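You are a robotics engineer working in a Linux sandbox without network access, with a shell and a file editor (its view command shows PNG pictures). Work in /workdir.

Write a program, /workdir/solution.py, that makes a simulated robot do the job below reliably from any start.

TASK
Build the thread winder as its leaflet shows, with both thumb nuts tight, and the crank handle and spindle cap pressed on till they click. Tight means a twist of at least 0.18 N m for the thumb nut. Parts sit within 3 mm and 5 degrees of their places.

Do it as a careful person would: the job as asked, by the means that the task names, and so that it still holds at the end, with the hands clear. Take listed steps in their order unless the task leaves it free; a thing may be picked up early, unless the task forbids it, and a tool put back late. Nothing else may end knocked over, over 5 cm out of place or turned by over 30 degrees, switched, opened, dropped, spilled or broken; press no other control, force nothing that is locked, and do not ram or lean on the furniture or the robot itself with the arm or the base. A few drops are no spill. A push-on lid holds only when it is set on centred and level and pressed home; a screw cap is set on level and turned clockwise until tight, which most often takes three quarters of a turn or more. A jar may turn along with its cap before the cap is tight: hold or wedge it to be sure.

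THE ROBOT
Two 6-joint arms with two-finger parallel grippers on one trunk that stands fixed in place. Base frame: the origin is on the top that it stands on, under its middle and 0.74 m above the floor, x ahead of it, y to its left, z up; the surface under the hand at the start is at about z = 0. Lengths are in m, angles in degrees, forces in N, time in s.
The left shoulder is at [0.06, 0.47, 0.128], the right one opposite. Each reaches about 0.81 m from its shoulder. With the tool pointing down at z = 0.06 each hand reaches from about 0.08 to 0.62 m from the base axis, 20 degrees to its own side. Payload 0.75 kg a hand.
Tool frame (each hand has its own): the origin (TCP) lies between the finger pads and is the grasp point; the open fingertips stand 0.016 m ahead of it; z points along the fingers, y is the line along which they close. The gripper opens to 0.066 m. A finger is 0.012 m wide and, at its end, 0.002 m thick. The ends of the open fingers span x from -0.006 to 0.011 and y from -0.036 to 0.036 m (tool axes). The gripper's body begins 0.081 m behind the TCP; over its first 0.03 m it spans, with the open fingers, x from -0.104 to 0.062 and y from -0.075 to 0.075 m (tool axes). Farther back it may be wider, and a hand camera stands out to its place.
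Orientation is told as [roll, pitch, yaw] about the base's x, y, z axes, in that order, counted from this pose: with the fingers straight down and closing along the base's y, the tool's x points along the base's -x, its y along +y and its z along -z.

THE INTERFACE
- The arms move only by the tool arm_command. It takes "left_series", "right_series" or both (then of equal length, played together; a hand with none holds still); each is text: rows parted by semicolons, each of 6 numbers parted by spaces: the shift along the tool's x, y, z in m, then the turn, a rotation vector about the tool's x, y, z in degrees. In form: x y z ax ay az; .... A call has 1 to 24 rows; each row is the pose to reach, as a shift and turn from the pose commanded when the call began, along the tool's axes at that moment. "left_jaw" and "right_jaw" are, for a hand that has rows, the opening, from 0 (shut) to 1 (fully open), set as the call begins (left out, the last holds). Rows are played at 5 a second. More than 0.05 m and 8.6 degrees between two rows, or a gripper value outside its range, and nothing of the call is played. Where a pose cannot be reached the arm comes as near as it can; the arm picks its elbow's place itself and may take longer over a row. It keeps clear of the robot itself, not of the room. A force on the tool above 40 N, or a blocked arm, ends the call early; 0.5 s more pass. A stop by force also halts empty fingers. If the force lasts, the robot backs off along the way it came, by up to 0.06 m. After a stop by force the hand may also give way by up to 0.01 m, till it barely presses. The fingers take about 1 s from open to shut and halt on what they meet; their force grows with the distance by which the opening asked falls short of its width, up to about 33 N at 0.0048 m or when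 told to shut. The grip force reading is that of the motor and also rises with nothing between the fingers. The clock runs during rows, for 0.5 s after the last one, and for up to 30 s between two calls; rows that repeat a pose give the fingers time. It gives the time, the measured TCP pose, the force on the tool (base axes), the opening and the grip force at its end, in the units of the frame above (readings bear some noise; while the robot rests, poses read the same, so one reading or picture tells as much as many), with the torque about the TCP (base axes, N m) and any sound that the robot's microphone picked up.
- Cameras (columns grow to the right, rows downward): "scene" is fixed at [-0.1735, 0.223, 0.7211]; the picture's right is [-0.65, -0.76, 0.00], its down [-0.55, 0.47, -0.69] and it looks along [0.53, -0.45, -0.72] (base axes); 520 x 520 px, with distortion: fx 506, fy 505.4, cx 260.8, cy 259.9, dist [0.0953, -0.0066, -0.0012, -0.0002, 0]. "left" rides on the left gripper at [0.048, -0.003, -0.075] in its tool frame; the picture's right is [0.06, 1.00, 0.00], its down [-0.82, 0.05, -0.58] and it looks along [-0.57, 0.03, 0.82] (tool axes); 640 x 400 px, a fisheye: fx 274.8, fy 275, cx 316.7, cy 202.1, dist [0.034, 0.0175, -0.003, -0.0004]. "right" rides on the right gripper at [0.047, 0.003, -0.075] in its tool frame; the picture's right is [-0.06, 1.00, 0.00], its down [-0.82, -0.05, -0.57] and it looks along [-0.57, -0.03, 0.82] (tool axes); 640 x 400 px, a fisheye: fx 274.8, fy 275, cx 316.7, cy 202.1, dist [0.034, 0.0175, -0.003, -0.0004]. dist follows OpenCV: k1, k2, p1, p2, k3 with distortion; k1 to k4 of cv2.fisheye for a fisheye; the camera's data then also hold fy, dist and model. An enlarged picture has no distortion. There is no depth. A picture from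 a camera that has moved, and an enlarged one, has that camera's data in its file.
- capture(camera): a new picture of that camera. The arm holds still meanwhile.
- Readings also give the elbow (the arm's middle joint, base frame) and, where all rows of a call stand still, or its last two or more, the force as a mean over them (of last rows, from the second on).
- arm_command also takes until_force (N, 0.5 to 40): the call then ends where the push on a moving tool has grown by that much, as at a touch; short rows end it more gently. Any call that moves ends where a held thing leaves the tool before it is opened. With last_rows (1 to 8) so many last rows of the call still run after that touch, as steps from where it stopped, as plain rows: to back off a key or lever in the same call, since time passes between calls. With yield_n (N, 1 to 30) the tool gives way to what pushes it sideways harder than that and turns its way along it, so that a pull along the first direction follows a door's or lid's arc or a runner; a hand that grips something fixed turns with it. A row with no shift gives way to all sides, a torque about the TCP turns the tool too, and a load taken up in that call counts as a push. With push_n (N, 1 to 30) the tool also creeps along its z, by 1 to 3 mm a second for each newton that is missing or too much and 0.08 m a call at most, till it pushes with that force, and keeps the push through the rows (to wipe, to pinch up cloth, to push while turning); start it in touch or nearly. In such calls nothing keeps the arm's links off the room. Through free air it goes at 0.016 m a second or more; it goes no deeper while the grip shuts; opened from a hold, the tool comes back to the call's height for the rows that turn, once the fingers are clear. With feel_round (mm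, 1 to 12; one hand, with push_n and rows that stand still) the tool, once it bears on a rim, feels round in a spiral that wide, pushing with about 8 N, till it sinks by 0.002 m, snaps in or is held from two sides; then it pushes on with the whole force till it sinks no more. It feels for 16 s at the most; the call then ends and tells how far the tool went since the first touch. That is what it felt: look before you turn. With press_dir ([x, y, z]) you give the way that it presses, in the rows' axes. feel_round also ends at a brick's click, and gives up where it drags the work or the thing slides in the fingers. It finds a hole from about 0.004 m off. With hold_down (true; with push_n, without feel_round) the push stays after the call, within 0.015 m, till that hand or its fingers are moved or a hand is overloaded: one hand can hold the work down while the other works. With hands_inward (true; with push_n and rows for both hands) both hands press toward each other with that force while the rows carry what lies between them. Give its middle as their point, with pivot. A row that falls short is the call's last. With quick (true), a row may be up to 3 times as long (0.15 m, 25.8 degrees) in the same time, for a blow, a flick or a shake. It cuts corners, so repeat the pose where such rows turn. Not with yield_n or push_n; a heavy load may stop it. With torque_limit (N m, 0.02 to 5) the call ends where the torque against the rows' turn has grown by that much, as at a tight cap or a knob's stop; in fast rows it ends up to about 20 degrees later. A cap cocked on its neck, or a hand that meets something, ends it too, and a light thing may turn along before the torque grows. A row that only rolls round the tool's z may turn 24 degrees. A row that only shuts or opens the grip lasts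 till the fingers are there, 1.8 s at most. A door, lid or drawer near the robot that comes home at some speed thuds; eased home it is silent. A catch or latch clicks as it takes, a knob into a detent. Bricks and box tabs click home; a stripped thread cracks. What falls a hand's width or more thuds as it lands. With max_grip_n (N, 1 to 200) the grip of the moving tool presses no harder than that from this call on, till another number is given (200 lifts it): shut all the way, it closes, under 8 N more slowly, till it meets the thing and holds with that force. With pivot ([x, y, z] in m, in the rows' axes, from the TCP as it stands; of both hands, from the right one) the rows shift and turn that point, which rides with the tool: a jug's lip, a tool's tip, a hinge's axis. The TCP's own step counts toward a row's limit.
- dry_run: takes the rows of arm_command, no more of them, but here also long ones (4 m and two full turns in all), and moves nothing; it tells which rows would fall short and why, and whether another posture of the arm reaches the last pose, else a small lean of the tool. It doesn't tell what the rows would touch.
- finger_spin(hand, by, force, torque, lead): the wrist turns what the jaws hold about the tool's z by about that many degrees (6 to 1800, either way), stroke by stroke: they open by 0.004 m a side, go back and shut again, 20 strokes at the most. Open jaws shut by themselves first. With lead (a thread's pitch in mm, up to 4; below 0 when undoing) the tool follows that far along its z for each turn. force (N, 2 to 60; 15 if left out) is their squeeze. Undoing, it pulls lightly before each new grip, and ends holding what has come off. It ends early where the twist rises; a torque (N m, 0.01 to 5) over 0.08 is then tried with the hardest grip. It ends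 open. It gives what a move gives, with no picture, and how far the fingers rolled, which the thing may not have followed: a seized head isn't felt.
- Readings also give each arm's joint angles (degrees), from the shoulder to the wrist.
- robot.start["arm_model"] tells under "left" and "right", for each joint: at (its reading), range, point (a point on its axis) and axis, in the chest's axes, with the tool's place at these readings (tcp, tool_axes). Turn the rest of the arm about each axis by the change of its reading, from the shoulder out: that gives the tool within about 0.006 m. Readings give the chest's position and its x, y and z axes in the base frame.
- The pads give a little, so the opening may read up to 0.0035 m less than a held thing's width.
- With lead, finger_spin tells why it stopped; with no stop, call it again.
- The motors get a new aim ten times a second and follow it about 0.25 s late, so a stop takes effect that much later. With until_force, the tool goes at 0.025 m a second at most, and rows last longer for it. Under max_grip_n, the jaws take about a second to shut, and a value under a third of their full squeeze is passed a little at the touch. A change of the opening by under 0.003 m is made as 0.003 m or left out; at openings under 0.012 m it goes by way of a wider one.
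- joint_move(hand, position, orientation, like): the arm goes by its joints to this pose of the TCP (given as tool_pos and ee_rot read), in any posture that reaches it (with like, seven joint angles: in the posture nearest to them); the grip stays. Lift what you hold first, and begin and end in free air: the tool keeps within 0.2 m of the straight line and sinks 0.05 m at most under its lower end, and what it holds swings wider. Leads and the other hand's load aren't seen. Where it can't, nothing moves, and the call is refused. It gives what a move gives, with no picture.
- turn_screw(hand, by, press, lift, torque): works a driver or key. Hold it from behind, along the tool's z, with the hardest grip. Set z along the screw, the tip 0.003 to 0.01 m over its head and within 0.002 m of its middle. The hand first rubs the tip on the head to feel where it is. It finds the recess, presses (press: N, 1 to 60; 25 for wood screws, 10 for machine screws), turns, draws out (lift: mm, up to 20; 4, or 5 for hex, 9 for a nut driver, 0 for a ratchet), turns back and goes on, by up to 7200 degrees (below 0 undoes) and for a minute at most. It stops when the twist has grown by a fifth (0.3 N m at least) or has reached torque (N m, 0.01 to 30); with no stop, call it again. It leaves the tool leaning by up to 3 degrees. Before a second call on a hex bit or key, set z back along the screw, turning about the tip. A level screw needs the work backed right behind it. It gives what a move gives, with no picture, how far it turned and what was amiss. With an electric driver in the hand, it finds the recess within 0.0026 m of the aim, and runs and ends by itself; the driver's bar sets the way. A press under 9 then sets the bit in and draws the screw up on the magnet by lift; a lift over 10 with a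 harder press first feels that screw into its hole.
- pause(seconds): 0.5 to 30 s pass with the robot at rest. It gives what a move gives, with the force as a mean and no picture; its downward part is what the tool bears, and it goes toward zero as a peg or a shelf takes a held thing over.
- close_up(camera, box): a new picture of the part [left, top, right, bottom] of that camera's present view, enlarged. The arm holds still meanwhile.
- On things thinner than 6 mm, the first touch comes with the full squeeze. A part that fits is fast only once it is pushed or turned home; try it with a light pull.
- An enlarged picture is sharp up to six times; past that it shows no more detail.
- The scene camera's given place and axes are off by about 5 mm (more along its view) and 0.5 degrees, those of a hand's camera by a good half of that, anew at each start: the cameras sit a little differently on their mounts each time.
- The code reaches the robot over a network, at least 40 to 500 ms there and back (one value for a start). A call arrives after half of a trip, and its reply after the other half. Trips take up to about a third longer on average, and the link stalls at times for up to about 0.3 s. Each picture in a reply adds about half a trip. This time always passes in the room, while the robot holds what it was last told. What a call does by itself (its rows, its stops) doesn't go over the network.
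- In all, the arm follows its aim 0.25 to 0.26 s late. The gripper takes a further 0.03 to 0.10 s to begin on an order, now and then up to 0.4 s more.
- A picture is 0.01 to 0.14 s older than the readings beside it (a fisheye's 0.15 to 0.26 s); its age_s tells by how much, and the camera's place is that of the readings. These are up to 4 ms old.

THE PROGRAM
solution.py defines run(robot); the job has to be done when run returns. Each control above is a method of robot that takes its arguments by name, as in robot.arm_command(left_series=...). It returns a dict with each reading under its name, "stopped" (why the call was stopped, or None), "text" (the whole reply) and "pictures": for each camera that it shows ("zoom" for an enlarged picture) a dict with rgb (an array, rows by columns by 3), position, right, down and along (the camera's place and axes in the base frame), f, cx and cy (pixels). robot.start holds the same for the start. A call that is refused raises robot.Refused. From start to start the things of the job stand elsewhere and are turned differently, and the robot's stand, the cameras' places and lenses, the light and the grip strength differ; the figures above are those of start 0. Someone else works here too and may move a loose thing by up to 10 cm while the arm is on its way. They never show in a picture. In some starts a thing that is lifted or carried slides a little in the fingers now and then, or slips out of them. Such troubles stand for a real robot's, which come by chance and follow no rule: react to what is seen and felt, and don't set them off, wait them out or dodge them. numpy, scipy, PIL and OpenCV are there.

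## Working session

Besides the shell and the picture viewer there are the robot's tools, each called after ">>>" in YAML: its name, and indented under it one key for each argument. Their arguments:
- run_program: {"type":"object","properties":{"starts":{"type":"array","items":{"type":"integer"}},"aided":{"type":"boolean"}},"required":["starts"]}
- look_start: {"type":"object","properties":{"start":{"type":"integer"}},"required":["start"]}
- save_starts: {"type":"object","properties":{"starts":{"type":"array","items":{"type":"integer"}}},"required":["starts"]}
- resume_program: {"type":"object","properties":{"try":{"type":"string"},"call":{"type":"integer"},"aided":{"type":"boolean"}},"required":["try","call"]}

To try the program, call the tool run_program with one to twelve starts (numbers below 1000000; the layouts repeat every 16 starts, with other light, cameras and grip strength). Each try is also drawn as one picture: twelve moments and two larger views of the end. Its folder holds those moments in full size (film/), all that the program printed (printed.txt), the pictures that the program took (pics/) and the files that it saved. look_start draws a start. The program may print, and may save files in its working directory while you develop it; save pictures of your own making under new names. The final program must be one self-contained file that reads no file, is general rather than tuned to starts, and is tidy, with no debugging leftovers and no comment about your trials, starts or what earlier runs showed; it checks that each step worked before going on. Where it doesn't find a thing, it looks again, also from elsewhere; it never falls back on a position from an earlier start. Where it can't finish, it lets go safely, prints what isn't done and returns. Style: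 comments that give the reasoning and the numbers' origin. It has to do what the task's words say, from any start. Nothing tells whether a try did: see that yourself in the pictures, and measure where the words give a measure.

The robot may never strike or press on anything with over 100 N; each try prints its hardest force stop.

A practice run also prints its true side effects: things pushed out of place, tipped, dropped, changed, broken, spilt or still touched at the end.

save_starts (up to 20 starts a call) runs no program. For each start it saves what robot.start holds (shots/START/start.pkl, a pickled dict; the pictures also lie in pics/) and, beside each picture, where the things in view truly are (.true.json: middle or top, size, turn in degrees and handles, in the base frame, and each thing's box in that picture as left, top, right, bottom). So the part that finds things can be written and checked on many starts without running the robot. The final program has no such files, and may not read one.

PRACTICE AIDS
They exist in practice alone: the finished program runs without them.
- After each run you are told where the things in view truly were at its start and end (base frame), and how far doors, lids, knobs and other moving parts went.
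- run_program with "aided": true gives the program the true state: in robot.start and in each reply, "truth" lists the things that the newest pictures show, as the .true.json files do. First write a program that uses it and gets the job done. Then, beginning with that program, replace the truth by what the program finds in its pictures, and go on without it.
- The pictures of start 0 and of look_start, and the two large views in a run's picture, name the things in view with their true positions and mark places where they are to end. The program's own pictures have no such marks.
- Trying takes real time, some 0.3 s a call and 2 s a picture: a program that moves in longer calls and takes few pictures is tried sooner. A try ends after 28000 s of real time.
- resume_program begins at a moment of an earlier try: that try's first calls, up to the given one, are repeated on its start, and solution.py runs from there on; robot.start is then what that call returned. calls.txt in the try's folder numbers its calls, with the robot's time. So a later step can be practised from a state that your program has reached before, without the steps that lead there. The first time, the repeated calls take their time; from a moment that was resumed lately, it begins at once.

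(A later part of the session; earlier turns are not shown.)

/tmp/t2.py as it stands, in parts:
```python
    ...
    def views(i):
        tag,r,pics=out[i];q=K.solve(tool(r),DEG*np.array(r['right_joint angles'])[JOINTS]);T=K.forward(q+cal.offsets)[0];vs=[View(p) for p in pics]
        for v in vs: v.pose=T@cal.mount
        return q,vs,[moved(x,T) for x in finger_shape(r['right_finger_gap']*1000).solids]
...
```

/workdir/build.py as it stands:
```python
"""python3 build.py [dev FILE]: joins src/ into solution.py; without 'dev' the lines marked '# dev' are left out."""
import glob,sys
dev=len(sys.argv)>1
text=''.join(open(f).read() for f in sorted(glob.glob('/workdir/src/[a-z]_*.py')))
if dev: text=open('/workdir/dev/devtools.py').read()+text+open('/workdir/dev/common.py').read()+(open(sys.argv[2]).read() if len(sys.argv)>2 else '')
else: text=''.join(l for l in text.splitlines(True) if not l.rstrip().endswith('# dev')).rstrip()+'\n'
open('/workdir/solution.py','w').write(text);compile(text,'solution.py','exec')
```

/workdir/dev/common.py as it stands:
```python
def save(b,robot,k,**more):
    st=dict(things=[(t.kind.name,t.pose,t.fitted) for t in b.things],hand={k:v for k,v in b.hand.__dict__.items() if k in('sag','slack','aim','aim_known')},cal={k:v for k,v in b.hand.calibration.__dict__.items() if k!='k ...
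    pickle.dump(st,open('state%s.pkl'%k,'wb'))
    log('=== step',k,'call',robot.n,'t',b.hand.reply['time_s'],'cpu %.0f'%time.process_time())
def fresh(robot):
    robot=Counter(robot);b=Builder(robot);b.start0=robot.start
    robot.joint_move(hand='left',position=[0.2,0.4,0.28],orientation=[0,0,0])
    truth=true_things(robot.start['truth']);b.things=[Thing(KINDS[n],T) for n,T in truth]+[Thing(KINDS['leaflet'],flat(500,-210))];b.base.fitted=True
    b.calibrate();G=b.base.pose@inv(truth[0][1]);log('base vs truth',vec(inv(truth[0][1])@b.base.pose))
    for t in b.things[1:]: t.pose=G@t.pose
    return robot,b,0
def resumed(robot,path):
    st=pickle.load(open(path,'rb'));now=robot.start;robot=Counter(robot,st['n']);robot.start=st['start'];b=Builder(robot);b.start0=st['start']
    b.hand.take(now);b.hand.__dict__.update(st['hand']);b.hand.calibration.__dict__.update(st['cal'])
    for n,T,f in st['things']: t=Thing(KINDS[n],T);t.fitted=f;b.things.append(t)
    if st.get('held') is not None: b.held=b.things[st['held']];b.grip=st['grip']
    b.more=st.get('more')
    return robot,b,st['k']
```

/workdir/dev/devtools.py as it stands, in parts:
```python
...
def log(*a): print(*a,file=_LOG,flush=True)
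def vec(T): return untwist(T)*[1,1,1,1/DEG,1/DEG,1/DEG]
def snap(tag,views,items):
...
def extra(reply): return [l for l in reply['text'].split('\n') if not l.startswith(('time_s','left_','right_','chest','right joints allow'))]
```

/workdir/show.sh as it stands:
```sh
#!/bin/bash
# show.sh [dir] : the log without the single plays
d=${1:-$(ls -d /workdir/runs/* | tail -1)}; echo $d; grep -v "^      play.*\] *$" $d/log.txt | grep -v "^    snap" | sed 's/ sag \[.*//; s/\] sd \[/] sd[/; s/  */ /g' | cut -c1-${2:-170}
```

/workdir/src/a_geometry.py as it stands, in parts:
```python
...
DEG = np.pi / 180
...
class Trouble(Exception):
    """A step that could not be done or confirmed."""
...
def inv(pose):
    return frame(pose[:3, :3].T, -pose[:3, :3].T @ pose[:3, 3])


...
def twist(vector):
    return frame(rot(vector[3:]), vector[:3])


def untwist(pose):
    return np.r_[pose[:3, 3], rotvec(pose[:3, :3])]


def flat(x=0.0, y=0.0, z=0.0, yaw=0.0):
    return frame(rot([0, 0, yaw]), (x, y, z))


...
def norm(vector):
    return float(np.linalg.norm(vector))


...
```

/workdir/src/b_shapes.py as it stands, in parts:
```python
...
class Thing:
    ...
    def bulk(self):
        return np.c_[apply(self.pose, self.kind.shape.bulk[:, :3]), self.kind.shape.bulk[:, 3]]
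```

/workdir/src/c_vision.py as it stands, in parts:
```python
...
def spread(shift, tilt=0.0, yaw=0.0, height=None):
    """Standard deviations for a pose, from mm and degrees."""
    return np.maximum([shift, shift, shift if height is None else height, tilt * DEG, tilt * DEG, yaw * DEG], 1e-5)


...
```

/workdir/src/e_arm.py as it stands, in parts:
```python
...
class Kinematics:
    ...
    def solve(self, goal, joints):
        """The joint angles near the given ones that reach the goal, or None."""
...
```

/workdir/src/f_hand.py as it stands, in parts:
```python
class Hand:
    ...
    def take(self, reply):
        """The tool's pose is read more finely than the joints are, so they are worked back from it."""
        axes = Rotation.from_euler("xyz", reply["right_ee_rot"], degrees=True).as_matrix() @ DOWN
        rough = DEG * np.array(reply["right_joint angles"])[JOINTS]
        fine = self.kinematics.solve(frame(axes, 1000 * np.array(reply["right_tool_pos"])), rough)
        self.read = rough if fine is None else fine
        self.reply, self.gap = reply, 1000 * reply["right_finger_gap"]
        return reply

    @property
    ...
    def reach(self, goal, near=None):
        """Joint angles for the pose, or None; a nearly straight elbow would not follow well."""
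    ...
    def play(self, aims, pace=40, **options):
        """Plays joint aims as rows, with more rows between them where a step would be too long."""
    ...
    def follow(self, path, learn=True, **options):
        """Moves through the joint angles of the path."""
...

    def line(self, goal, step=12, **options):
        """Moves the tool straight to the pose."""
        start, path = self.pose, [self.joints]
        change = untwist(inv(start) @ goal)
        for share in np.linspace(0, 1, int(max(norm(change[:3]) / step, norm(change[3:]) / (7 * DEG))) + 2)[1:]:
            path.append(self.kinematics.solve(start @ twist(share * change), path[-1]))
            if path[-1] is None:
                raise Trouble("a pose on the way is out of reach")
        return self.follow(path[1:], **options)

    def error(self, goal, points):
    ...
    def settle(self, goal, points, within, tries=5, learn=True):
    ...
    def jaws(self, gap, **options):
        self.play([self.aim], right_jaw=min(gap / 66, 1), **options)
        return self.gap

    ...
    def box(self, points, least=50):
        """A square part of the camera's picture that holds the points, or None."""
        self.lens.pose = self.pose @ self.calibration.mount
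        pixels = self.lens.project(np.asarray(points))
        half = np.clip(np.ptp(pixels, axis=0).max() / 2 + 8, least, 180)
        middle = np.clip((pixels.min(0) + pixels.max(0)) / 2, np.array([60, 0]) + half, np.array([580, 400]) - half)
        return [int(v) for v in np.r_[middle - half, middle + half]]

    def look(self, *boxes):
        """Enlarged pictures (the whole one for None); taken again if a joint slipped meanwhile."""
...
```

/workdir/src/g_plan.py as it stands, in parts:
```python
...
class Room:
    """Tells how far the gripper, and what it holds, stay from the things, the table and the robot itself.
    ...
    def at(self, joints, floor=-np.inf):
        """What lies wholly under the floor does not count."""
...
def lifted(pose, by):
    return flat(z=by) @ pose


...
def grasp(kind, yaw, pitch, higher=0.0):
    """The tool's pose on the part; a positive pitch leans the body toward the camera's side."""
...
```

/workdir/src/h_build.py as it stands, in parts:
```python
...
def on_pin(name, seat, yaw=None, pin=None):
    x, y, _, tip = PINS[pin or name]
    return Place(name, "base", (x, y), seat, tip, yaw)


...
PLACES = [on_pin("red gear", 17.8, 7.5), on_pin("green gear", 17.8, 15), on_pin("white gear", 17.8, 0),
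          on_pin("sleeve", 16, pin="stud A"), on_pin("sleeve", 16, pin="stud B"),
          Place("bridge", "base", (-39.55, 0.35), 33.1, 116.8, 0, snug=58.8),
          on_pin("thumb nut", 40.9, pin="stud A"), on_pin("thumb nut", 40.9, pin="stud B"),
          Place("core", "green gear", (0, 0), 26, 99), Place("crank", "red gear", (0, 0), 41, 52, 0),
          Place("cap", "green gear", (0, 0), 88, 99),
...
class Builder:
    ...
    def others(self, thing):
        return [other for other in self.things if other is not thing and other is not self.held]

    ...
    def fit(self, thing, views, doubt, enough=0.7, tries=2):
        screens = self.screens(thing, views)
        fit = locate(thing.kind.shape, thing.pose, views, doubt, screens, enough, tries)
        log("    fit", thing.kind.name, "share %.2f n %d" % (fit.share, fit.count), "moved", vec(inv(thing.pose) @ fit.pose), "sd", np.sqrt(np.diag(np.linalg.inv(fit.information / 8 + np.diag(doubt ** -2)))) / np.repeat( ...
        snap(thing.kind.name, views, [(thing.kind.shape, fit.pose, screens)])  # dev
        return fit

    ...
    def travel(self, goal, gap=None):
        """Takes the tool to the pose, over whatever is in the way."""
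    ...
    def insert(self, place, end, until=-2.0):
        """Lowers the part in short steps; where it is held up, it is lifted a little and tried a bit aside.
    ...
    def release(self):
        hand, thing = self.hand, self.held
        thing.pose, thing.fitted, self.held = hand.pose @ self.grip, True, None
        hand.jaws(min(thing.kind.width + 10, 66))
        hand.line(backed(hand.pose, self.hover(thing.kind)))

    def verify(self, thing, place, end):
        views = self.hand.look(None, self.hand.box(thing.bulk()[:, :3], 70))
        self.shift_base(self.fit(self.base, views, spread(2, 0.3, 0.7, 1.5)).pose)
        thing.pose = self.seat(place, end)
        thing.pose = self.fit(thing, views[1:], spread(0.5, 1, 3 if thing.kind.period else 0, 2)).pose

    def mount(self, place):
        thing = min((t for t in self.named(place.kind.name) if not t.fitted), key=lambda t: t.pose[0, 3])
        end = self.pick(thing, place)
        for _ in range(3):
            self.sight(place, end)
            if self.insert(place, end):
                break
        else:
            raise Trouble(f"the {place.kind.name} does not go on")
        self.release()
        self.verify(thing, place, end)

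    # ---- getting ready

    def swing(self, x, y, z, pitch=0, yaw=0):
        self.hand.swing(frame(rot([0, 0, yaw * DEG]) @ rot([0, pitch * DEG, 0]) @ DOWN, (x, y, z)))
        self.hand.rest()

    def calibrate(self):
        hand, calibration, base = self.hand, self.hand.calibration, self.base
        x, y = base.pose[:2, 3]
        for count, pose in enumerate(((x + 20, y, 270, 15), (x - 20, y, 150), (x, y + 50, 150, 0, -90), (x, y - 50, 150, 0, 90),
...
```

```bash
cd /workdir && ./show.sh | grep -v "fit thumb"
```

```text
/workdir/runs/027_start0
stroke 0 True [ 0.29 0.55 5.35 0.11 0.14 -30.19] [0.01, -0.13, -0.04] [58.73 20.98 92.65 4.47 67.22 42.69]
 settle [1.31 1.01 0.93]
 NUT [ 1.45 -0.52 5.31 0.47 -0.03 -0.35]
 grip 25.1 [ 0.15 1.27 6.44 0.02 -0.35 120.11] z 5.551343234945061
stroke 1 True [ 2.42 -0.65 5.87 0.22 -0.5 -29.87] [0.27, -0.09, 0.03] [58.62 20.85 92.73 4.26 66.64 42.34]
 settle [0.85 1.21 0.53]
 grip 25.1 [ 0.46 0.78 5.13 0.03 -0.34 120.23] z 5.134676568278394
stroke 2 True [ 1.81 -0.23 4.78 0.23 -0.51 -29.96] [-0.02, -0.23, 0.03] [58.68 20.83 92.99 4.27 66.39 42.48]
 settle [0.93 0.25]
 grip 25.1 [ 0.56 0.59 5.34 0.08 -0.25 119.92] z 4.718009901611727
stroke 3 True [ 1.63 -0.12 4.88 0.16 -0.38 -29.76] [-0.27, -0.01, 0.17] [58.71 20.9 92.86 4.26 66.61 42.32]
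 settle [1.4 3.05 0.93]
 NUT [ 1.74 -0.85 4.05 0.3 -0.09 0.99]
 grip 25.1 [ 1.08 -0.12 5.69 -0.13 -0.13 119.92] z 4.30134323494506
stroke 4 True [ 0.97 0.35 4.98 0.16 -0.38 -29.86] [-0.18, 0.14, 0.09] [58.78 20.79 93.02 4.27 66.55 42.49]
 settle [1.4 1.46 0.95]
 grip 25.1 [ 0.29 1.26 4.06 -0.01 -0.19 120.14] z 3.8846765682783935
stroke 5 True [ 2.4 -0.21 3.77 0.16 -0.38 -29.96] [0.02, -0.24, -0.04] [58.67 21.1 92.76 4.27 66.49 42.48]
 settle [0.24]
 grip 25.1 [ 0.92 0.38 3.25 -0.01 -0.2 119.94] z 3.468009901611727
stroke 6 True [ 1.76 -0.02 3.04 0.22 -0.18 -29.86] [0.04, 0.09, 0.09] [58.64 21.16 92.82 4.42 66.53 42.29]
 settle [1.69 1.89 0.64]
 NUT [ 1.7 -0.76 2.83 0.35 -0.12 0.4 ]
 grip 25.1 [ 0.53 0.77 2.02 0.15 -0.17 119.85] z 3.0513432349450604
stroke 7 True [ 1.87 -0.33 1.85 0.13 -0.15 -29.85] [0.06, -0.17, 0.06] [58.64 21.31 92.84 4.34 66.43 42.3 ]
 settle [1.47 0.38]
 grip 25.1 [ 0.77 0.14 3.51 -0.21 -0.07 120.15] z 2.634676568278394
stroke 8 True [ 1.54 0.11 3.17 0.1 -0.26 -30.05] [-0.09, -0.06, 0.09] [58.74 21.1 92.89 4.27 66.49 42.63]
 settle [1.19 0.4 ]
 grip 25.1 [ 0.89 0.63 2.75 -0.08 -0.31 119.95] z 2.2180099016117274
stroke 9 True [ 1.46 0.07 2.27 0.11 -0.27 -30.14] [0.12, 0.13, 0.1] [58.73 21.15 93. 4.27 66.33 42.71]
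 settle [1.19 0.39]
 NUT [ 1.71 -0.6 1.82 0.3 -0.09 0.76]
 grip 25.1 [ 0.88 0.04 2.68 -0.18 -0.25 119.85] z 1.8013432349450607
stroke 10 True [ 1.38 0.29 2.16 0.28 -0.42 -30.23] [0.03, 0.12, 0.08] [58.72 21.01 93.25 4.36 66.01 42.75]
 settle [1.83 0.74 0.38]
 grip 25.1 [ 0.68 0.42 1.27 -0.1 -0.13 120.27] z 1.384676568278394
stroke 11 True [ 1.5 0.15 0.95 0.19 -0.26 -29.53] [-0.31, 0.02, 0.15] [58.7 21.25 93.12 4.35 66.09 42.04]
 settle [0.4]
 NUT [ 1.62 -0.93 0.85 0.22 -0.16 1.03]
 grip 25.1 [ 0.82 0.62 1.9 -0.27 -0.18 120.16] z 0.9680099016117272
stroke 12 True [ 1.72 -0.1 1.16 0.24 -0.5 -29.82] [-0.29, 0.01, 0.13] [58.69 21.11 93.3 4.29 65.81 42.35]
 settle [1.31 1.11 1.26]
 NUT [ 1.57 -0.4 0.32 0.33 -0.06 0.19]
 grip 25.1 [ 0.84 0.58 0.97 -0.17 -0.25 120.07] z 0.5513432349450604
=== step nut2 call 354 t 577.9 cpu 4
```

```bash
cd /workdir && cat > dev/r2.py <<'E'
def run(robot):
    robot,b,k=resumed(robot,'/workdir/runs/027_start0/statenut2.pkl');h=b.hand;place=PLACES[6];end=b.more['end'];thing=b.held
    seat=b.seat(place,end);where=lambda:vec(inv(seat)@h.pose@b.grip)
    z=0.3
    def pose(a,z): return seat@flat(z=z,yaw=-a*DEG)@inv(b.grip)
    over=0
    for a in np.arange(-120,140,4.0):
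        j=h.kinematics.solve(pose(a,z),h.joints);aim=j-h.calibration.offsets-h.sag
        h.play([aim,aim]);lag=(h.aim[5]-h.read[5])/DEG
        log('a',a,'lag %.2f'%lag,'gap %.1f'%h.gap,h.reply['right_torque'],h.reply['right_contact_force'],where(),extra(h.reply),robot.n)
        over+=lag>0.8
        if over>14: break
    h.jaws(40)
    snap('end',h.look(None),[])
E
python3 build.py dev dev/r2.py
```

```text
(no output)
```

>>> resume_program:
  try: "027_start0"
  call: 354
  aided: true

```text
start 0: the program ran to its end; ended at 645 s after 68 calls; force stops 0; side effects: none; picture: runs/028_start0/film.png
truly, at the start (base frame, m): winder base middle [0.246, -0.223, 0.033], turned -101.0 degrees; large red gear middle [0.157, 0.03, 0.026], turned -95.0 degrees; white gear middle [0.327, 0.009, 0.006], turned -65.0 degrees; green spindle gear middle [0.442, 0.055, 0.05], turned -77.0 degrees; bridge plate middle [0.389, -0.218, 0.014], turned -87.0 degrees; spacer sleeve middle [0.363, -0.074, 0.009], turned -73.0 degrees; spacer sleeve middle [0.388, 0.004, 0.009], turned -67.0 degrees; empty yellow core middle [0.266, -0.422, 0.031], turned -99.0 degrees; thread guide middle [0.365, -0.382, 0.036], turned -119.0 degrees; tension disc middle [0.454, -0.262, 0.005], turned -91.0 degrees; tension disc middle [0.375, -0.466, 0.005], turned -123.0 degrees; teal thread spool middle [0.453, -0.486, 0.046], turned -101.0 degrees; thumb nut middle [0.411, -0.051, 0.007], turned 81.0 degrees; thumb nut middle [0.452, -0.197, 0.007], turned 90.0 degrees; crank handle middle [0.218, -0.508, 0.019], turned -63.0 degrees; spindle cap middle [0.197, -0.446, 0.008], turned 109.0 degrees
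truly, at the end (base frame, m): winder base middle [0.246, -0.223, 0.033], turned -101.0 degrees; large red gear middle [0.263, -0.141, 0.044], turned -48.0 degrees; white gear middle [0.251, -0.2, 0.024], turned 134.0 degrees; green spindle gear middle [0.242, -0.242, 0.068], turned -86.0 degrees; bridge plate middle [0.254, -0.183, 0.037], turned -101.0 degrees; spacer sleeve middle [0.274, -0.088, 0.025], turned -56.0 degrees; empty yellow core middle [0.266, -0.422, 0.031], turned -99.0 degrees; thread guide middle [0.365, -0.382, 0.036], turned -119.0 degrees; tension disc middle [0.454, -0.262, 0.005], turned -91.0 degrees; tension disc middle [0.375, -0.466, 0.005], turned -123.0 degrees; teal thread spool middle [0.453, -0.486, 0.046], turned -101.0 degrees; thumb nut middle [0.273, -0.088, 0.048], turned 139.0 degrees; crank handle middle [0.218, -0.508, 0.019], turned -63.0 degrees; spindle cap middle [0.197, -0.446, 0.008], turned 109.0 degrees; wooden rest middle [0.389, -0.217, 0.005], turned -86.0 degrees; post cap middle [0.286, 0.137, 0.008], turned -90.0 degrees
```

```bash
cd /workdir && ./show.sh | grep -v "fit thumb" | grep -v play
```

```text
/workdir/runs/028_start0
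a -120.0 lag 0.25 gap 25.1 [-0.33, 0.02, 0.1] [0.2, 0.9, 1.4] [ 0.72 0.39 1.04 -0.06 -0.31 120.07] [] 355
a -116.0 lag 0.31 gap 25.1 [0.09, 0.02, 0.08] [-3.7, -5.5, 0.2] [ 0.72 0.43 1.05 -0.13 -0.31 116.17] [] 356
a -112.0 lag 0.49 gap 25.1 [0.05, 0.03, 0.11] [-2.3, -5.4, 0.2] [ 0.77 0.41 1.06 -0.17 -0.31 112.38] [] 357
a -108.0 lag 0.45 gap 25.1 [0.13, -0.03, 0.09] [-2.9, -5.2, -0.1] [ 0.77 0.65 1.07 -0.28 -0.43 108.38] [] 358
a -104.0 lag 0.44 gap 25.1 [0.12, 0.05, 0.08] [-3.3, -5.7, -0.4] [ 0.8 0.66 0.97 -0.31 -0.46 104.39] [] 359
a -100.0 lag 0.14 gap 25.1 [-0.02, 0.15, 0.12] [-1.5, -1.7, 0.5] [ 0.84 0.66 0.99 -0.42 -0.44 100.19] [] 360
a -96.0 lag 0.51 gap 25.1 [-0.13, -0.04, 0.17] [-0.2, 0.0, 0.2] [ 0.82 0.81 1.27 -0.4 -0.63 96.49] [] 361
a -92.0 lag 0.16 gap 25.1 [0.31, -0.07, 0.07] [-2.4, -5.7, 0.1] [ 0.91 0.8 1.26 -0.32 -0.46 92.19] [] 362
a -88.0 lag 0.49 gap 25.1 [-0.09, -0.06, 0.19] [-0.2, -1.5, 0.2] [ 0.85 0.81 1.25 -0.28 -0.51 88.49] [] 363
a -84.0 lag 0.11 gap 25.1 [0.08, 0.09, 0.1] [-1.7, -2.0, 0.0] [ 1.12 0.95 1.36 -0.41 -0.59 84.2 ] [] 364
a -80.0 lag 0.19 gap 25.1 [0.02, 0.01, 0.12] [-2.6, -3.4, 0.8] [ 1.15 0.98 1.33 -0.28 -0.6 80.2 ] [] 365
a -76.0 lag 0.15 gap 25.1 [0.09, 0.09, 0.11] [-1.2, -2.6, 0.2] [ 1.21 0.91 1.36 -0.43 -0.58 76.3 ] [] 366
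a -72.0 lag 0.19 gap 25.1 [0.1, 0.0, 0.13] [-3.4, -3.7, 0.1] [ 1.15 0.78 1.21 -0.27 -0.62 72.2 ] [] 367
a -68.0 lag 0.02 gap 25.1 [0.17, 0.1, 0.09] [-0.6, -3.2, 0.8] [ 1.16 0.74 1.22 -0.31 -0.56 68.09] [] 368
a -64.0 lag 0.29 gap 25.1 [-0.02, 0.03, 0.12] [-0.9, -0.5, 0.1] [ 1.15 0.68 1.22 -0.35 -0.63 64.4 ] [] 369
a -60.0 lag 0.51 gap 25.1 [0.03, -0.2, 0.11] [-2.4, -4.1, 0.1] [ 1.12 0.67 1.3 -0.25 -0.5 60.59] [] 370
a -56.0 lag 0.20 gap 25.1 [-0.18, -0.06, 0.15] [0.3, 2.0, 0.4] [ 1.1 0.65 1.29 -0.28 -0.61 56.29] [] 371
a -52.0 lag 0.50 gap 25.1 [-0.12, -0.1, 0.14] [1.0, 1.3, -0.4] [ 1.24 0.62 1.28 -0.28 -0.68 52.59] [] 372
a -48.0 lag 0.23 gap 25.1 [0.09, -0.11, 0.1] [-2.7, -3.1, -1.2] [ 1.43 0.66 1.29 -0.33 -0.69 48.38] [] 373
a -44.0 lag 0.24 gap 25.1 [0.14, 0.0, 0.07] [0.5, -1.3, 0.0] [ 1.49 0.66 1.24 -0.16 -0.62 44.28] [] 374
a -40.0 lag 0.41 gap 25.1 [-0.08, -0.12, 0.13] [-1.3, -1.2, -0.8] [ 1.49 0.65 1.24 -0.17 -0.61 40.47] [] 375
a -36.0 lag 0.54 gap 25.1 [-0.18, -0.01, 0.16] [2.0, 3.7, 0.3] [ 1.3 0.63 1.02 -0.13 -0.71 36.58] [] 376
a -32.0 lag 0.23 gap 25.1 [0.06, 0.04, 0.07] [-1.9, -1.7, 0.6] [ 1.24 0.61 1.01 -0.11 -0.74 32.27] [] 377
a -28.0 lag 0.64 gap 25.1 [0.14, -0.34, 0.12] [-2.0, -3.4, 0.1] [ 1.33 0.54 0.99 -0.07 -0.73 28.66] [] 378
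a -24.0 lag 0.67 gap 25.1 [0.11, -0.32, 0.15] [-3.4, -4.6, 0.9] [ 1.54 0.55 1.1 -0.12 -0.76 24.76] [] 379
a -20.0 lag 0.49 gap 25.1 [-0.16, -0.09, 0.17] [0.6, 2.4, 0.1] [ 1.48 0.53 0.98 -0.07 -0.69 20.55] [] 380
a -16.0 lag 0.55 gap 25.1 [0.1, -0.33, 0.14] [-2.6, -3.9, 0.0] [ 1.63 0.49 1.08 -0.09 -0.72 16.64] [] 381
a -12.0 lag 0.47 gap 25.1 [0.13, -0.34, 0.14] [-2.1, -5.0, 0.3] [ 1.62 0.05 1.07 -0.09 -0.75 12.54] [] 382
a -8.0 lag 0.26 gap 25.1 [-0.2, -0.11, 0.18] [2.0, 2.4, 0.7] [ 1.55 -0.03 1.06 -0.09 -0.69 8.32] [] 383
a -4.0 lag 0.46 gap 25.1 [-0.2, -0.15, 0.17] [0.8, 1.3, -0.9] [ 1.59 -0.05 1.05 -0.06 -0.7 4.52] [] 384
a 0.0 lag 0.36 gap 25.1 [-0.15, -0.13, 0.16] [1.5, 2.2, 0.4] [ 1.5 0.2 1.06 -0.12 -0.63 0.51] [] 385
a 4.0 lag 0.29 gap 25.1 [-0.12, -0.19, 0.21] [1.8, 2.3, 1.1] [ 1.49 0.14 1.04 -0.06 -0.65 -3.59] [] 386
a 8.0 lag 0.25 gap 25.1 [0.06, -0.24, 0.16] [1.1, 1.3, 0.1] [ 1.44 0.13 1.04 -0.08 -0.67 -7.6 ] [] 387
a 12.0 lag 0.25 gap 25.1 [-0.07, -0.07, 0.13] [1.1, 2.9, 0.3] [ 1.5 0.1 1.03 -0.08 -0.58 -11.61] [] 388
a 16.0 lag 0.16 gap 25.1 [-0.13, -0.1, 0.14] [2.6, 3.4, 0.6] [ 1.75 -0.07 1.03 -0.07 -0.58 -15.71] [] 389
a 20.0 lag 0.41 gap 25.1 [-0.1, -0.13, 0.19] [1.7, 2.8, 0.2] [ 1.68 -0.1 1.01 -0.04 -0.47 -19.52] [] 390
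a 24.0 lag 0.73 gap 25.1 [-0.08, -0.09, 0.17] [1.8, 2.8, 0.7] [ 1.65 -0.12 1. -0.01 -0.45 -23.22] [] 391
a 28.0 lag 0.34 gap 25.1 [-0.12, -0.06, 0.13] [2.8, 3.4, 1.7] [ 1.56 -0.07 1.09 -0.01 -0.33 -27.63] [] 392
a 32.0 lag 0.51 gap 25.1 [-0.08, -0.08, 0.13] [2.0, 2.5, -0.3] [ 1.57 -0.09 1.07 0.06 -0.31 -31.53] [] 393
a 36.0 lag 0.53 gap 25.1 [-0.06, -0.12, 0.18] [2.0, 2.7, 0.8] [ 1.58 -0.13 0.97 0.05 -0.25 -35.52] [] 394
a 40.0 lag 0.30 gap 25.1 [-0.36, 0.03, 0.2] [4.3, 6.3, 3.4] [ 1.49 -0.22 1.08 0.1 -0.43 -39.71] [] 395
a 44.0 lag 0.21 gap 25.1 [-0.06, -0.06, 0.17] [2.0, 2.0, 2.0] [ 1.44 -0.37 1.08 0.03 -0.32 -43.81] [] 396
a 48.0 lag 0.67 gap 25.1 [-0.03, -0.13, 0.16] [1.9, 2.0, 0.3] [ 1.38 -0.37 1.06 0.06 -0.22 -47.4 ] [] 397
a 52.0 lag 0.26 gap 25.1 [-0.37, 0.07, 0.2] [4.3, 7.2, 3.7] [ 1.4 -0.4 0.97 0.14 -0.38 -51.79] [] 398
a 56.0 lag 0.38 gap 25.1 [0.01, -0.08, 0.16] [1.7, 2.2, 0.7] [ 1.42 -0.41 0.97 0.16 -0.37 -55.68] [] 399
a 60.0 lag 0.05 gap 25.1 [0.13, 0.03, 0.09] [1.8, 1.1, 0.2] [ 1.35 -0.4 0.87 0.03 -0.26 -59.97] [] 400
a 64.0 lag 0.36 gap 25.1 [-0.36, 0.09, 0.16] [4.8, 6.4, 3.3] [ 1.62 -0.51 0.88 0.11 -0.36 -63.66] [] 401
a 68.0 lag 0.52 gap 25.1 [-0.01, -0.09, 0.17] [3.6, 2.1, 1.5] [ 1.58 -0.47 0.88 0.17 -0.32 -67.55] [] 402
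a 72.0 lag 0.59 gap 25.1 [-0.02, -0.14, 0.15] [2.3, 2.8, -0.2] [ 1.52 -0.46 0.87 0.16 -0.21 -71.54] [] 403
a 76.0 lag 0.49 gap 25.1 [-0.35, 0.05, 0.15] [5.0, 6.0, 3.8] [ 1. -0.4 0.78 0.29 -0.3 -75.62] [] 404
a 80.0 lag -0.08 gap 25.1 [0.16, -0.02, 0.07] [1.7, 2.2, -0.6] [ 1. -0.47 0.8 0.12 -0.28 -80.11] [] 405
a 84.0 lag 0.45 gap 25.1 [-0.37, 0.06, 0.2] [4.3, 6.4, 3.5] [ 1. -0.49 0.81 0.22 -0.33 -83.6 ] [] 406
a 88.0 lag -0.09 gap 25.1 [0.13, 0.1, 0.11] [2.2, 2.3, 2.5] [ 1.25 -0.41 0.59 0.16 -0.19 -88.19] [] 407
a 92.0 lag 0.28 gap 25.1 [-0.23, -0.02, 0.19] [3.2, 4.0, 3.5] [ 1.31 -0.42 0.61 0.13 -0.22 -91.78] [] 408
a 96.0 lag 0.28 gap 25.1 [0.16, 0.02, 0.09] [2.2, 1.3, 2.3] [ 1.21 -0.41 0.6 0.15 -0.1 -95.87] [] 409
a 100.0 lag 0.58 gap 25.1 [-0.25, -0.06, 0.15] [3.0, 5.2, 5.2] [ 1.12 -0.42 0.61 0.15 -0.1 -99.56] [] 410
a 104.0 lag 0.26 gap 25.1 [-0.12, 0.26, 0.09] [3.5, 3.6, 3.0] [ 0.97 -0.56 0.92 0.02 -0.09 -103.85] [] 411
a 108.0 lag 0.39 gap 25.1 [-0.24, -0.03, 0.16] [3.4, 4.4, 4.2] [ 0.96 -0.53 0.92 0.05 -0.06 -107.75] [] 412
a 112.0 lag 0.63 gap 25.1 [-0.28, -0.01, 0.18] [2.9, 4.7, 3.7] [ 0.93 -0.5 0.92 0.07 -0.01 -111.54] [] 413
a 116.0 lag 0.19 gap 25.1 [-0.09, 0.22, 0.13] [2.1, 2.8, 2.7] [ 0.97 -0.49 0.93 -0.12 0.02 -115.94] [] 414
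a 120.0 lag 0.48 gap 25.1 [-0.24, -0.01, 0.17] [3.1, 4.9, 4.0] [ 0.92 -0.48 0.92 -0.08 0.11 -119.74] [] 415
a 124.0 lag 0.44 gap 25.1 [-0.08, 0.2, 0.08] [3.0, 3.4, 2.5] [ 0.85 -0.43 0.84 -0.06 0.04 -123.73] [] 416
a 128.0 lag 0.12 gap 25.1 [0.09, 0.15, 0.06] [2.3, 3.2, -0.7] [ 0.85 -0.48 0.56 -0.02 -0. -128.03] [] 417
a 132.0 lag 0.30 gap 25.1 [0.02, 0.22, 0.06] [2.7, 4.3, 0.5] [ 0.88 -0.46 0.58 -0.02 -0.02 -131.83] [] 418
a 136.0 lag 0.88 gap 25.1 [-0.2, -0.03, 0.16] [3.2, 6.4, 2.3] [ 0.84 -0.43 0.56 -0.08 0.09 -135.33] [] 419
```

```bash
cd /workdir && cat > dev/r2.py <<'E'
def run(robot):
    robot,b,k=resumed(robot,'/workdir/runs/027_start0/statenut2.pkl');h=b.hand;place=PLACES[6];end=b.more['end'];thing=b.held
    seat=b.seat(place,end);where=lambda:vec(inv(seat)@h.pose@b.grip)
    z=0.3
    def pose(a,z): return seat@flat(z=z,yaw=-a*DEG)@inv(b.grip)
    def turn(a0,a1,z0,z1,**o):
        path=[h.joints]
        for s in np.linspace(0,1,int(abs(a1-a0)/6.8)+2)[1:]: path.append(h.kinematics.solve(pose(a0+s*(a1-a0),z0+s*(z1-z0)),path[-1]))
        return h.follow(path[1:],learn=False,**o)
    def measure():
        thing.pose=seat@flat(z=z)
        v=h.look(h.box(thing.bulk()[:,:3],70));f=b.fit(thing,v,spread(1.5,1,10,1));log('   NUT',vec(inv(seat)@f.pose));return (inv(seat)@f.pose)[2,3]
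    turn(-120,120,z,z)
    over=0
    for stroke in range(4):
        h.jaws(36);turn(120,-120,z,z);b.held=None;h.settle(pose(-120,z),[(0,0,10)],0.7,2);measure();h.jaws(0)
        b.held=thing;save(b,robot,'nut3_%d'%stroke,end=end,z=z)
        for a in np.arange(-114,121,6.0):
            j=h.kinematics.solve(pose(a,z),h.joints);aim=j-h.calibration.offsets-h.sag
            h.play([aim,aim]);lag=(h.aim[5]-h.read[5])/DEG
            log('a',a,'lag %.2f'%lag,'gap %.1f'%h.gap,h.reply['right_torque'][2],h.reply['right_contact_force'],extra(h.reply) or '',robot.n)
            over+=lag>1.2
            if over>8: break
        if over>8: break
    h.jaws(40)
    snap('end',h.look(None),[])
E
python3 build.py dev dev/r2.py
```

```text
(no output)
```

>>> resume_program:
  try: "027_start0"
  call: 354
  aided: true

```text
start 0: the program ran to its end; ended at 813 s after 198 calls; force stops 0; side effects: winder nut0 is still touched; picture: runs/029_start0/film.png
truly, at the start (base frame, m): winder base middle [0.246, -0.223, 0.033], turned -101.0 degrees; large red gear middle [0.157, 0.03, 0.026], turned -95.0 degrees; white gear middle [0.327, 0.009, 0.006], turned -65.0 degrees; green spindle gear middle [0.442, 0.055, 0.05], turned -77.0 degrees; bridge plate middle [0.389, -0.218, 0.014], turned -87.0 degrees; spacer sleeve middle [0.363, -0.074, 0.009], turned -73.0 degrees; spacer sleeve middle [0.388, 0.004, 0.009], turned -67.0 degrees; empty yellow core middle [0.266, -0.422, 0.031], turned -99.0 degrees; thread guide middle [0.365, -0.382, 0.036], turned -119.0 degrees; tension disc middle [0.454, -0.262, 0.005], turned -91.0 degrees; tension disc middle [0.375, -0.466, 0.005], turned -123.0 degrees; teal thread spool middle [0.453, -0.486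, 0.046], turned -101.0 degrees; thumb nut middle [0.411, -0.051, 0.007], turned 81.0 degrees; thumb nut middle [0.452, -0.197, 0.007], turned 90.0 degrees; crank handle middle [0.218, -0.508, 0.019], turned -63.0 degrees; spindle cap middle [0.197, -0.446, 0.008], turned 109.0 degrees
truly, at the end (base frame, m): winder base middle [0.234, -0.24, 0.033], turned -98.0 degrees; large red gear middle [0.245, -0.158, 0.044], turned -46.0 degrees; white gear middle [0.237, -0.218, 0.024], turned 138.0 degrees; green spindle gear middle [0.231, -0.259, 0.068], turned -82.0 degrees; bridge plate middle [0.239, -0.2, 0.037], turned -98.0 degrees; spacer sleeve middle [0.252, -0.104, 0.024], turned -53.0 degrees; empty yellow core middle [0.266, -0.422, 0.031], turned -99.0 degrees; thread guide middle [0.365, -0.382, 0.036], turned -119.0 degrees; tension disc middle [0.375, -0.466, 0.005], turned -123.0 degrees; teal thread spool middle [0.453, -0.486, 0.046], turned -101.0 degrees; thumb nut middle [0.252, -0.104, 0.047], turned 35.0 degrees; crank handle middle [0.218, -0.508, 0.019], turned -63.0 degrees; spindle cap middle [0.197, -0.446, 0.008], turned 109.0 degrees; wooden rest middle [0.389, -0.217, 0.005], turned -86.0 degrees; post cap middle [0.286, 0.137, 0.008], turned -90.0 degrees; post cap middle [0.22, 0.137, 0.008], turned -90.0 degrees
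```

```bash
cd /workdir && ./show.sh | grep -v "fit thumb" | grep -v play | head -120
```

```text
/workdir/runs/029_start0
 settle [0.56]
 NUT [ 1.61 -0.69 -0.36 0.37 -0.11 0.98]
=== step nut3_0 call 363 t 600.3 cpu 1
a -114.0 lag 0.79 gap 25.1 0.13 [0.3, -0.6, 0.6] 364
a -108.0 lag 0.14 gap 25.1 0.09 [-1.4, -3.1, 0.7] 365
a -102.0 lag 0.51 gap 25.1 0.12 [-2.2, -5.5, -0.1] 366
a -96.0 lag 0.33 gap 25.1 0.11 [-2.9, -5.2, 0.5] 367
a -90.0 lag 0.37 gap 25.1 0.07 [-2.0, -4.2, 0.5] 368
a -84.0 lag 0.00 gap 25.1 0.04 [-2.5, -4.9, -1.1] 369
a -78.0 lag 0.57 gap 25.1 0.2 [-0.6, 0.1, 0.4] 370
a -72.0 lag 0.65 gap 25.1 0.18 [0.1, -0.6, 0.3] 371
a -66.0 lag 0.67 gap 25.1 0.15 [-2.8, -5.0, 0.3] 372
a -60.0 lag 0.51 gap 25.1 0.1 [-2.2, -5.7, 0.9] 373
a -54.0 lag -0.01 gap 25.1 0.08 [-0.7, -2.0, -0.2] 374
a -48.0 lag 0.42 gap 25.1 0.15 [-1.3, -1.1, 0.6] 375
a -42.0 lag 0.78 gap 25.1 0.12 [-2.9, -5.0, 0.1] 376
a -36.0 lag 0.64 gap 25.1 0.17 [-1.0, -0.8, 0.9] 377
a -30.0 lag 0.90 gap 25.1 0.18 [-0.7, -2.1, 0.3] 378
a -24.0 lag 0.58 gap 25.1 0.2 [-4.1, -5.1, 0.0] 379
a -18.0 lag 0.58 gap 25.1 0.27 [-0.6, -1.7, 0.1] 380
a -12.0 lag 0.66 gap 25.1 0.34 [-1.2, -2.0, 0.4] 381
a -6.0 lag 1.08 gap 25.1 0.4 [0.2, -0.7, 0.7] 382
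a 0.0 lag 0.93 gap 25.1 0.44 [0.5, 1.7, 0.1] 383
a 6.0 lag 0.83 gap 25.1 0.46 [1.8, 0.9, 0.7] 384
a 12.0 lag 0.84 gap 25.4 0.38 [0.7, 2.2, 1.5] 385
a 18.0 lag 0.48 gap 25.4 0.31 [0.4, 1.5, 0.3] 386
a 24.0 lag 0.49 gap 25.1 0.2 [0.8, 0.8, 0.9] 387
a 30.0 lag 0.71 gap 25.1 0.42 [0.9, 0.5, 0.9] 388
a 36.0 lag 0.96 gap 25.4 0.5 [2.6, 4.1, 1.7] 389
a 42.0 lag 0.81 gap 25.7 0.38 [3.8, 5.1, 2.2] 390
a 48.0 lag 0.77 gap 25.7 0.33 [3.8, 3.8, 0.5] 391
a 54.0 lag 0.54 gap 25.4 0.24 [4.9, 5.6, 1.3] 392
a 60.0 lag 0.58 gap 25.1 0.28 [5.0, 5.3, 1.3] 393
a 66.0 lag 0.89 gap 25.1 0.44 [5.8, 6.2, 3.0] 394
a 72.0 lag 0.70 gap 25.4 0.42 [5.4, 6.4, 2.8] 395
a 78.0 lag 0.42 gap 25.4 0.22 [5.7, 6.5, 0.0] 396
a 84.0 lag 0.50 gap 25.1 0.19 [5.0, 7.1, 1.9] 397
a 90.0 lag 0.99 gap 25.1 0.35 [5.4, 6.6, 1.4] 398
a 96.0 lag 1.22 gap 25.4 0.49 [4.9, 7.5, 0.3] 399
a 102.0 lag 1.07 gap 25.7 0.35 [3.3, 3.1, 0.0] 400
a 108.0 lag 0.40 gap 25.7 0.26 [4.3, 6.2, 0.4] 401
a 114.0 lag 0.64 gap 25.7 0.17 [4.1, 3.9, -0.2] 402
a 120.0 lag 0.34 gap 25.1 0.1 [1.9, 2.2, -0.1] 403
 settle [1.44 0.66]
 NUT [ 1.31 -0.86 -0.71 0.27 -0.07 -1.33]
=== step nut3_1 call 411 t 654.6 cpu 2
a -114.0 lag 1.29 gap 25.1 0.4 [0.4, 0.1, 0.9] 412
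a -108.0 lag 1.00 gap 25.4 0.39 [-1.9, -3.6, -1.3] 413
a -102.0 lag 0.58 gap 25.4 0.22 [-2.5, -3.2, -0.5] 414
a -96.0 lag 0.68 gap 25.1 0.24 [0.6, 0.2, 0.0] 415
a -90.0 lag 0.62 gap 25.1 0.22 [-1.4, -3.2, -0.2] 416
a -84.0 lag 0.95 gap 25.1 0.43 [-4.2, -5.3, 0.1] 417
a -78.0 lag 1.13 gap 25.4 0.46 [-1.9, -3.2, 0.2] 418
a -72.0 lag 0.95 gap 25.7 0.45 [-0.9, 0.2, 0.4] 419
a -66.0 lag 0.80 gap 25.1 0.31 [-1.6, 0.9, -0.4] 420
a -60.0 lag 1.22 gap 24.8 0.5 [0.3, 4.1, -0.8] 421
a -54.0 lag 0.56 gap 24.2 0.15 [0.4, 5.7, -0.2] 422
a -48.0 lag 0.72 gap 22.9 0.22 [0.5, 6.5, -0.1] 423
a -42.0 lag 0.59 gap 22.3 0.29 [0.9, 6.1, -0.1] 424
a -36.0 lag 0.12 gap 0.0 -0.03 [1.0, 2.9, 1.1] ['stopped in row 2 (right hand): the held thing left the tool; the commanded pose is now the measured one'] 425
a -30.0 lag 0.36 gap 0.0 0.04 [0.1, 7.3, -4.8] 426
a -24.0 lag 0.51 gap 0.0 0.05 [1.1, 10.1, -3.6] 427
a -18.0 lag 0.46 gap 0.0 0.11 [3.0, 12.2, -2.0] 428
a -12.0 lag 0.28 gap 0.0 0.13 [2.4, 11.6, -1.9] 429
a -6.0 lag 0.44 gap 0.0 0.11 [4.9, 13.8, -2.7] 430
a 0.0 lag 0.28 gap 0.0 0.03 [3.9, 13.0, -0.9] 431
a 6.0 lag 0.28 gap 0.0 0.02 [4.2, 12.6, -1.3] 432
a 12.0 lag 0.69 gap 0.0 0.05 [5.2, 13.2, -0.3] 433
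a 18.0 lag 0.22 gap 0.0 0.01 [5.4, 13.3, -0.5] 434
a 24.0 lag 0.43 gap 0.0 0.01 [7.1, 16.2, 1.1] 435
a 30.0 lag 0.31 gap 0.0 0.08 [7.1, 16.5, 2.7] 436
a 36.0 lag 0.48 gap 0.0 0.09 [7.5, 16.3, 3.1] 437
a 42.0 lag 0.47 gap 0.0 0.07 [7.3, 14.5, 2.5] 438
a 48.0 lag 0.28 gap 0.0 0.01 [6.0, 11.3, 1.3] 439
a 54.0 lag 0.21 gap 0.0 0.08 [6.1, 11.6, 3.1] 440
a 60.0 lag 0.19 gap 0.0 0.02 [4.6, 9.6, 2.1] 441
a 66.0 lag 0.52 gap 0.0 0.14 [6.5, 12.7, 4.1] 442
a 72.0 lag 0.55 gap 0.0 0.13 [7.1, 12.0, 2.8] 443
a 78.0 lag 0.47 gap 0.0 0.15 [6.6, 13.0, 3.7] 444
a 84.0 lag 0.52 gap 0.0 0.11 [6.6, 12.0, 3.4] 445
a 90.0 lag 0.61 gap 0.0 0.13 [6.0, 11.9, 3.8] 446
a 96.0 lag 0.34 gap 0.0 0.12 [5.4, 9.4, 0.4] 447
a 102.0 lag 0.47 gap 0.0 0.11 [8.7, 14.7, 2.9] 448
a 108.0 lag 0.89 gap 0.0 0.14 [5.4, 11.2, 0.9] 449
a 114.0 lag 0.76 gap 0.0 0.12 [6.6, 10.2, 1.2] 450
a 120.0 lag 0.71 gap 0.0 0.11 [8.9, 13.5, 2.0] 451
 settle [29.27 29.23 29.24]
 NUT [-2.71 -2.75 0.92 0.44 0.03 -2.91]
=== step nut3_2 call 460 t 713.0 cpu 2
a -114.0 lag 0.58 gap 0.0 0.16 [-7.9, -1.5, -1.5] 461
a -108.0 lag 0.95 gap 0.0 0.16 [-6.9, -1.2, -3.4] 462
a -102.0 lag 0.66 gap 0.0 0.16 [-6.7, 0.9, -2.2] 463
a -96.0 lag 0.72 gap 0.0 0.09 [-7.0, 0.2, -3.1] 464
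a -90.0 lag 0.69 gap 0.0 0.18 [-7.0, -0.2, -3.2] 465
a -84.0 lag 0.68 gap 0.0 0.15 [-6.1, 0.9, -3.1] 466
a -78.0 lag 0.89 gap 0.0 0.15 [-5.1, 0.8, -2.7] 467
a -72.0 lag 0.64 gap 0.0 0.16 [-4.8, 1.3, -2.3] 468
a -66.0 lag 0.60 gap 0.0 0.15 [-4.4, 0.6, -1.3] 469
a -60.0 lag 0.57 gap 0.0 0.12 [-3.5, 1.9, -1.2] 470
a -54.0 lag 0.52 gap 0.0 0.12 [-5.8, 0.2, -1.8] 471
a -48.0 lag 0.46 gap 0.0 0.16 [-3.5, 4.6, 2.0] 472
a -42.0 lag 0.44 gap 0.0 0.12 [-2.9, 4.5, 1.0] 473
a -36.0 lag 0.49 gap 0.0 0.16 [-2.1, 4.6, 1.0] 474
a -30.0 lag 0.46 gap 0.0 0.12 [-5.0, 1.2, -0.3] 475
a -24.0 lag 0.57 gap 0.0 0.09 [-5.3, 2.0, 0.3] 476
a -18.0 lag 0.57 gap 0.0 0.1 [-5.0, 1.6, 0.3] 477
a -12.0 lag 0.42 gap 0.0 0.07 [-3.0, 3.8, 1.7] 478
a -6.0 lag 0.22 gap 0.0 0.09 [-3.6, 1.8, 1.5] 479
a 0.0 lag 0.41 gap 0.0 0.11 [-3.8, 3.4, 2.8] 480
a 6.0 lag 0.08 gap 0.0 0.05 [-0.9, 5.5, 4.4] 481
a 12.0 lag 0.09 gap 0.0 0.05 [-1.4, 5.1, 5.1] 482
a 18.0 lag 0.25 gap 0.0 0.04 [-1.0, 3.5, 3.5] 483
a 24.0 lag 0.40 gap 0.0 0.01 [-0.9, 4.3, 4.4] 484
a 30.0 lag 0.46 gap 0.0 0.05 [-1.2, 3.4, 3.5] 485
a 36.0 lag 0.21 gap 0.0 0.04 [0.7, 7.1, 3.7] 486
a 42.0 lag 0.42 gap 0.0 0.11 [2.2, 8.9, 4.4] 487
a 48.0 lag 0.35 gap 0.0 0.05 [0.6, 4.8, 1.1] 488
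a 54.0 lag 0.47 gap 0.0 0.04 [2.0, 8.1, 2.1] 489
a 60.0 lag 0.12 gap 0.0 0.02 [0.3, 3.8, 0.8] 490
```

```bash
cd /workdir && python3 - <<'E'
p='src/h_build.py';s=open(p).read()
s=s.replace('''    # ---- getting ready
''','''    # ---- fastening

    def stroke_range(self, nut):
        """The tool's poses on the nut, in clockwise steps of 5 degrees, through the longest free stroke."""
        hand, room = self.hand, Room(self.hand, self.others(nut), nut.kind.width + 8)
        centre = flat(*nut.pose[:3, 3])
        rolls = []
        for yaw in np.arange(0, 360, 5) * DEG:
            tool = centre @ grasp(nut.kind, yaw, 0, -0.5)
            joints = hand.reach(tool)
            if joints is not None and room.at(joints, nut.pose[2, 3] + 4) > 3:
                rolls.append((joints[5], tool))
        rolls.sort(key=lambda roll: roll[0])
        runs = np.split(np.arange(len(rolls)), np.flatnonzero(np.diff([roll for roll, _ in rolls]) > 7 * DEG) + 1)
        run = max(runs, key=len)
        log("  stroke runs", [(round(rolls[r[0]][0] / DEG), round(rolls[r[-1]][0] / DEG)) for r in runs])  # dev
        spare = max(len(run) - 29, 0) // 2
        return [rolls[i][1] for i in run[spare:spare + 29]]

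    def tighten(self, nut, place):
        hand = self.hand
        nut.pose = self.seat(place, 0)
        stroke = self.stroke_range(nut)
        turned, free, height = 0, [], 5.8
        self.travel(lifted(stroke[len(stroke) // 2], 30), nut.kind.width + 8)
        hand.line(lifted(stroke[len(stroke) // 2], height))
        back = stroke[len(stroke) // 2::-1]
        while turned < 8 * 360:
            hand.through([lifted(tool, height) for tool in back], right_jaw=(nut.kind.width + 8) / 66)
            hand.settle(lifted(stroke[0], height), [(0, 0, 10)], 0.8, 2)
            hand.jaws(0)
            log("  stroke", turned, "gap", hand.gap, vec(inv(lifted(stroke[0], height)) @ hand.pose))  # dev
            steps = [stroke[1:]] if turned + 5 * len(stroke) < 5.3 * 360 else np.array_split(stroke[1:], len(stroke) // 2)
            for step in steps:
                hand.through([lifted(tool, height - 0.5) for tool in step], learn=False)
                turned += 5 * len(step)
                free.append(hand.twist)
                log("    twist %d %.2f gap %.1f" % (turned, hand.twist, hand.gap))  # dev
                if hand.twist > np.median(free) + 0.22:
                    hand.jaws(nut.kind.width + 8)
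                    hand.line(lifted(hand.pose, 30))
                    return
            hand.jaws(nut.kind.width + 8)
            height, back = max(5.8 - turned / 360, 0), stroke[::-1]
        raise Trouble("a thumb nut does not get tight")

    # ---- getting ready
''')
s=s.replace('''        self.release()
        self.verify(thing, place, end)
''','''        self.release()
        self.verify(thing, place, end)
        if place.kind.name == "thumb nut":
            self.tighten(thing, place)
            self.verify(thing, place, end)
''')
s=s.replace("if self.insert(place, end):","if self.insert(place, end, 3.5 if place.kind.name == 'thumb nut' else -2):")
s=s.replace('on_pin("thumb nut", 40.9, pin="stud A"), on_pin("thumb nut", 40.9, pin="stud B")','on_pin("thumb nut", 40.6, pin="stud A"), on_pin("thumb nut", 40.6, pin="stud B")')
s=s.replace("thing.pose = self.fit(thing, views[1:], spread(0.5, 1, 3 if thing.kind.period else 0, 2)).pose","thing.pose = self.fit(thing, views[1:], spread(0.5, 1, 0 if not thing.kind.period else 10 if thing.kind.name == 'thumb nut' else 3, 3)).pose")
open(p,'w').write(s)
p='src/f_hand.py';s=open(p).read()
s=s.replace('''    def line(self, goal, step=12, **options):
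        """Moves the tool straight to the pose."""
        start, path = self.pose, [self.joints]
        change = untwist(inv(start) @ goal)
        for share in np.linspace(0, 1, int(max(norm(change[:3]) / step, norm(change[3:]) / (7 * DEG))) + 2)[1:]:
            path.append(self.kinematics.solve(start @ twist(share * change), path[-1]))
            if path[-1] is None:
                raise Trouble("a pose on the way is out of reach")
        return self.follow(path[1:], **options)
''','''    def through(self, poses, **options):
        path = [self.joints]
        for pose in poses:
            path.append(self.kinematics.solve(pose, path[-1]))
            if path[-1] is None:
                raise Trouble("a pose on the way is out of reach")
        return self.follow(path[1:], **options)

    def line(self, goal, step=12, **options):
        """Moves the tool straight to the pose."""
        start = self.pose
        change = untwist(inv(start) @ goal)
        shares = np.linspace(0, 1, int(max(norm(change[:3]) / step, norm(change[3:]) / (7 * DEG))) + 2)[1:]
        return self.through([start @ twist(share * change) for share in shares], **options)
''')
s=s.replace('''        self.reply, self.gap = reply, 1000 * reply["right_finger_gap"]
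''','''        self.reply, self.gap = reply, 1000 * reply["right_finger_gap"]
        self.twist = -axes[:, 2] @ reply["right_torque"]  # N m against a clockwise roll
''')
open(p,'w').write(s)
E
cat > dev/r1.py <<'E'
def run(robot):
    import traceback
    robot,b,k0=resumed(robot,RESUME) if RESUME else fresh(robot)
    try:
        for k in range(k0,LAST):
            save(b,robot,k)
            b.mount(PLACES[k])
        save(b,robot,LAST)
    except Exception: log(traceback.format_exc());print('failed',traceback.format_exc()[-200:])
RESUME='/workdir/runs/023_start0/state6.pkl';LAST=9
E
python3 build.py dev dev/r1.py
```

```text
(no output)
```

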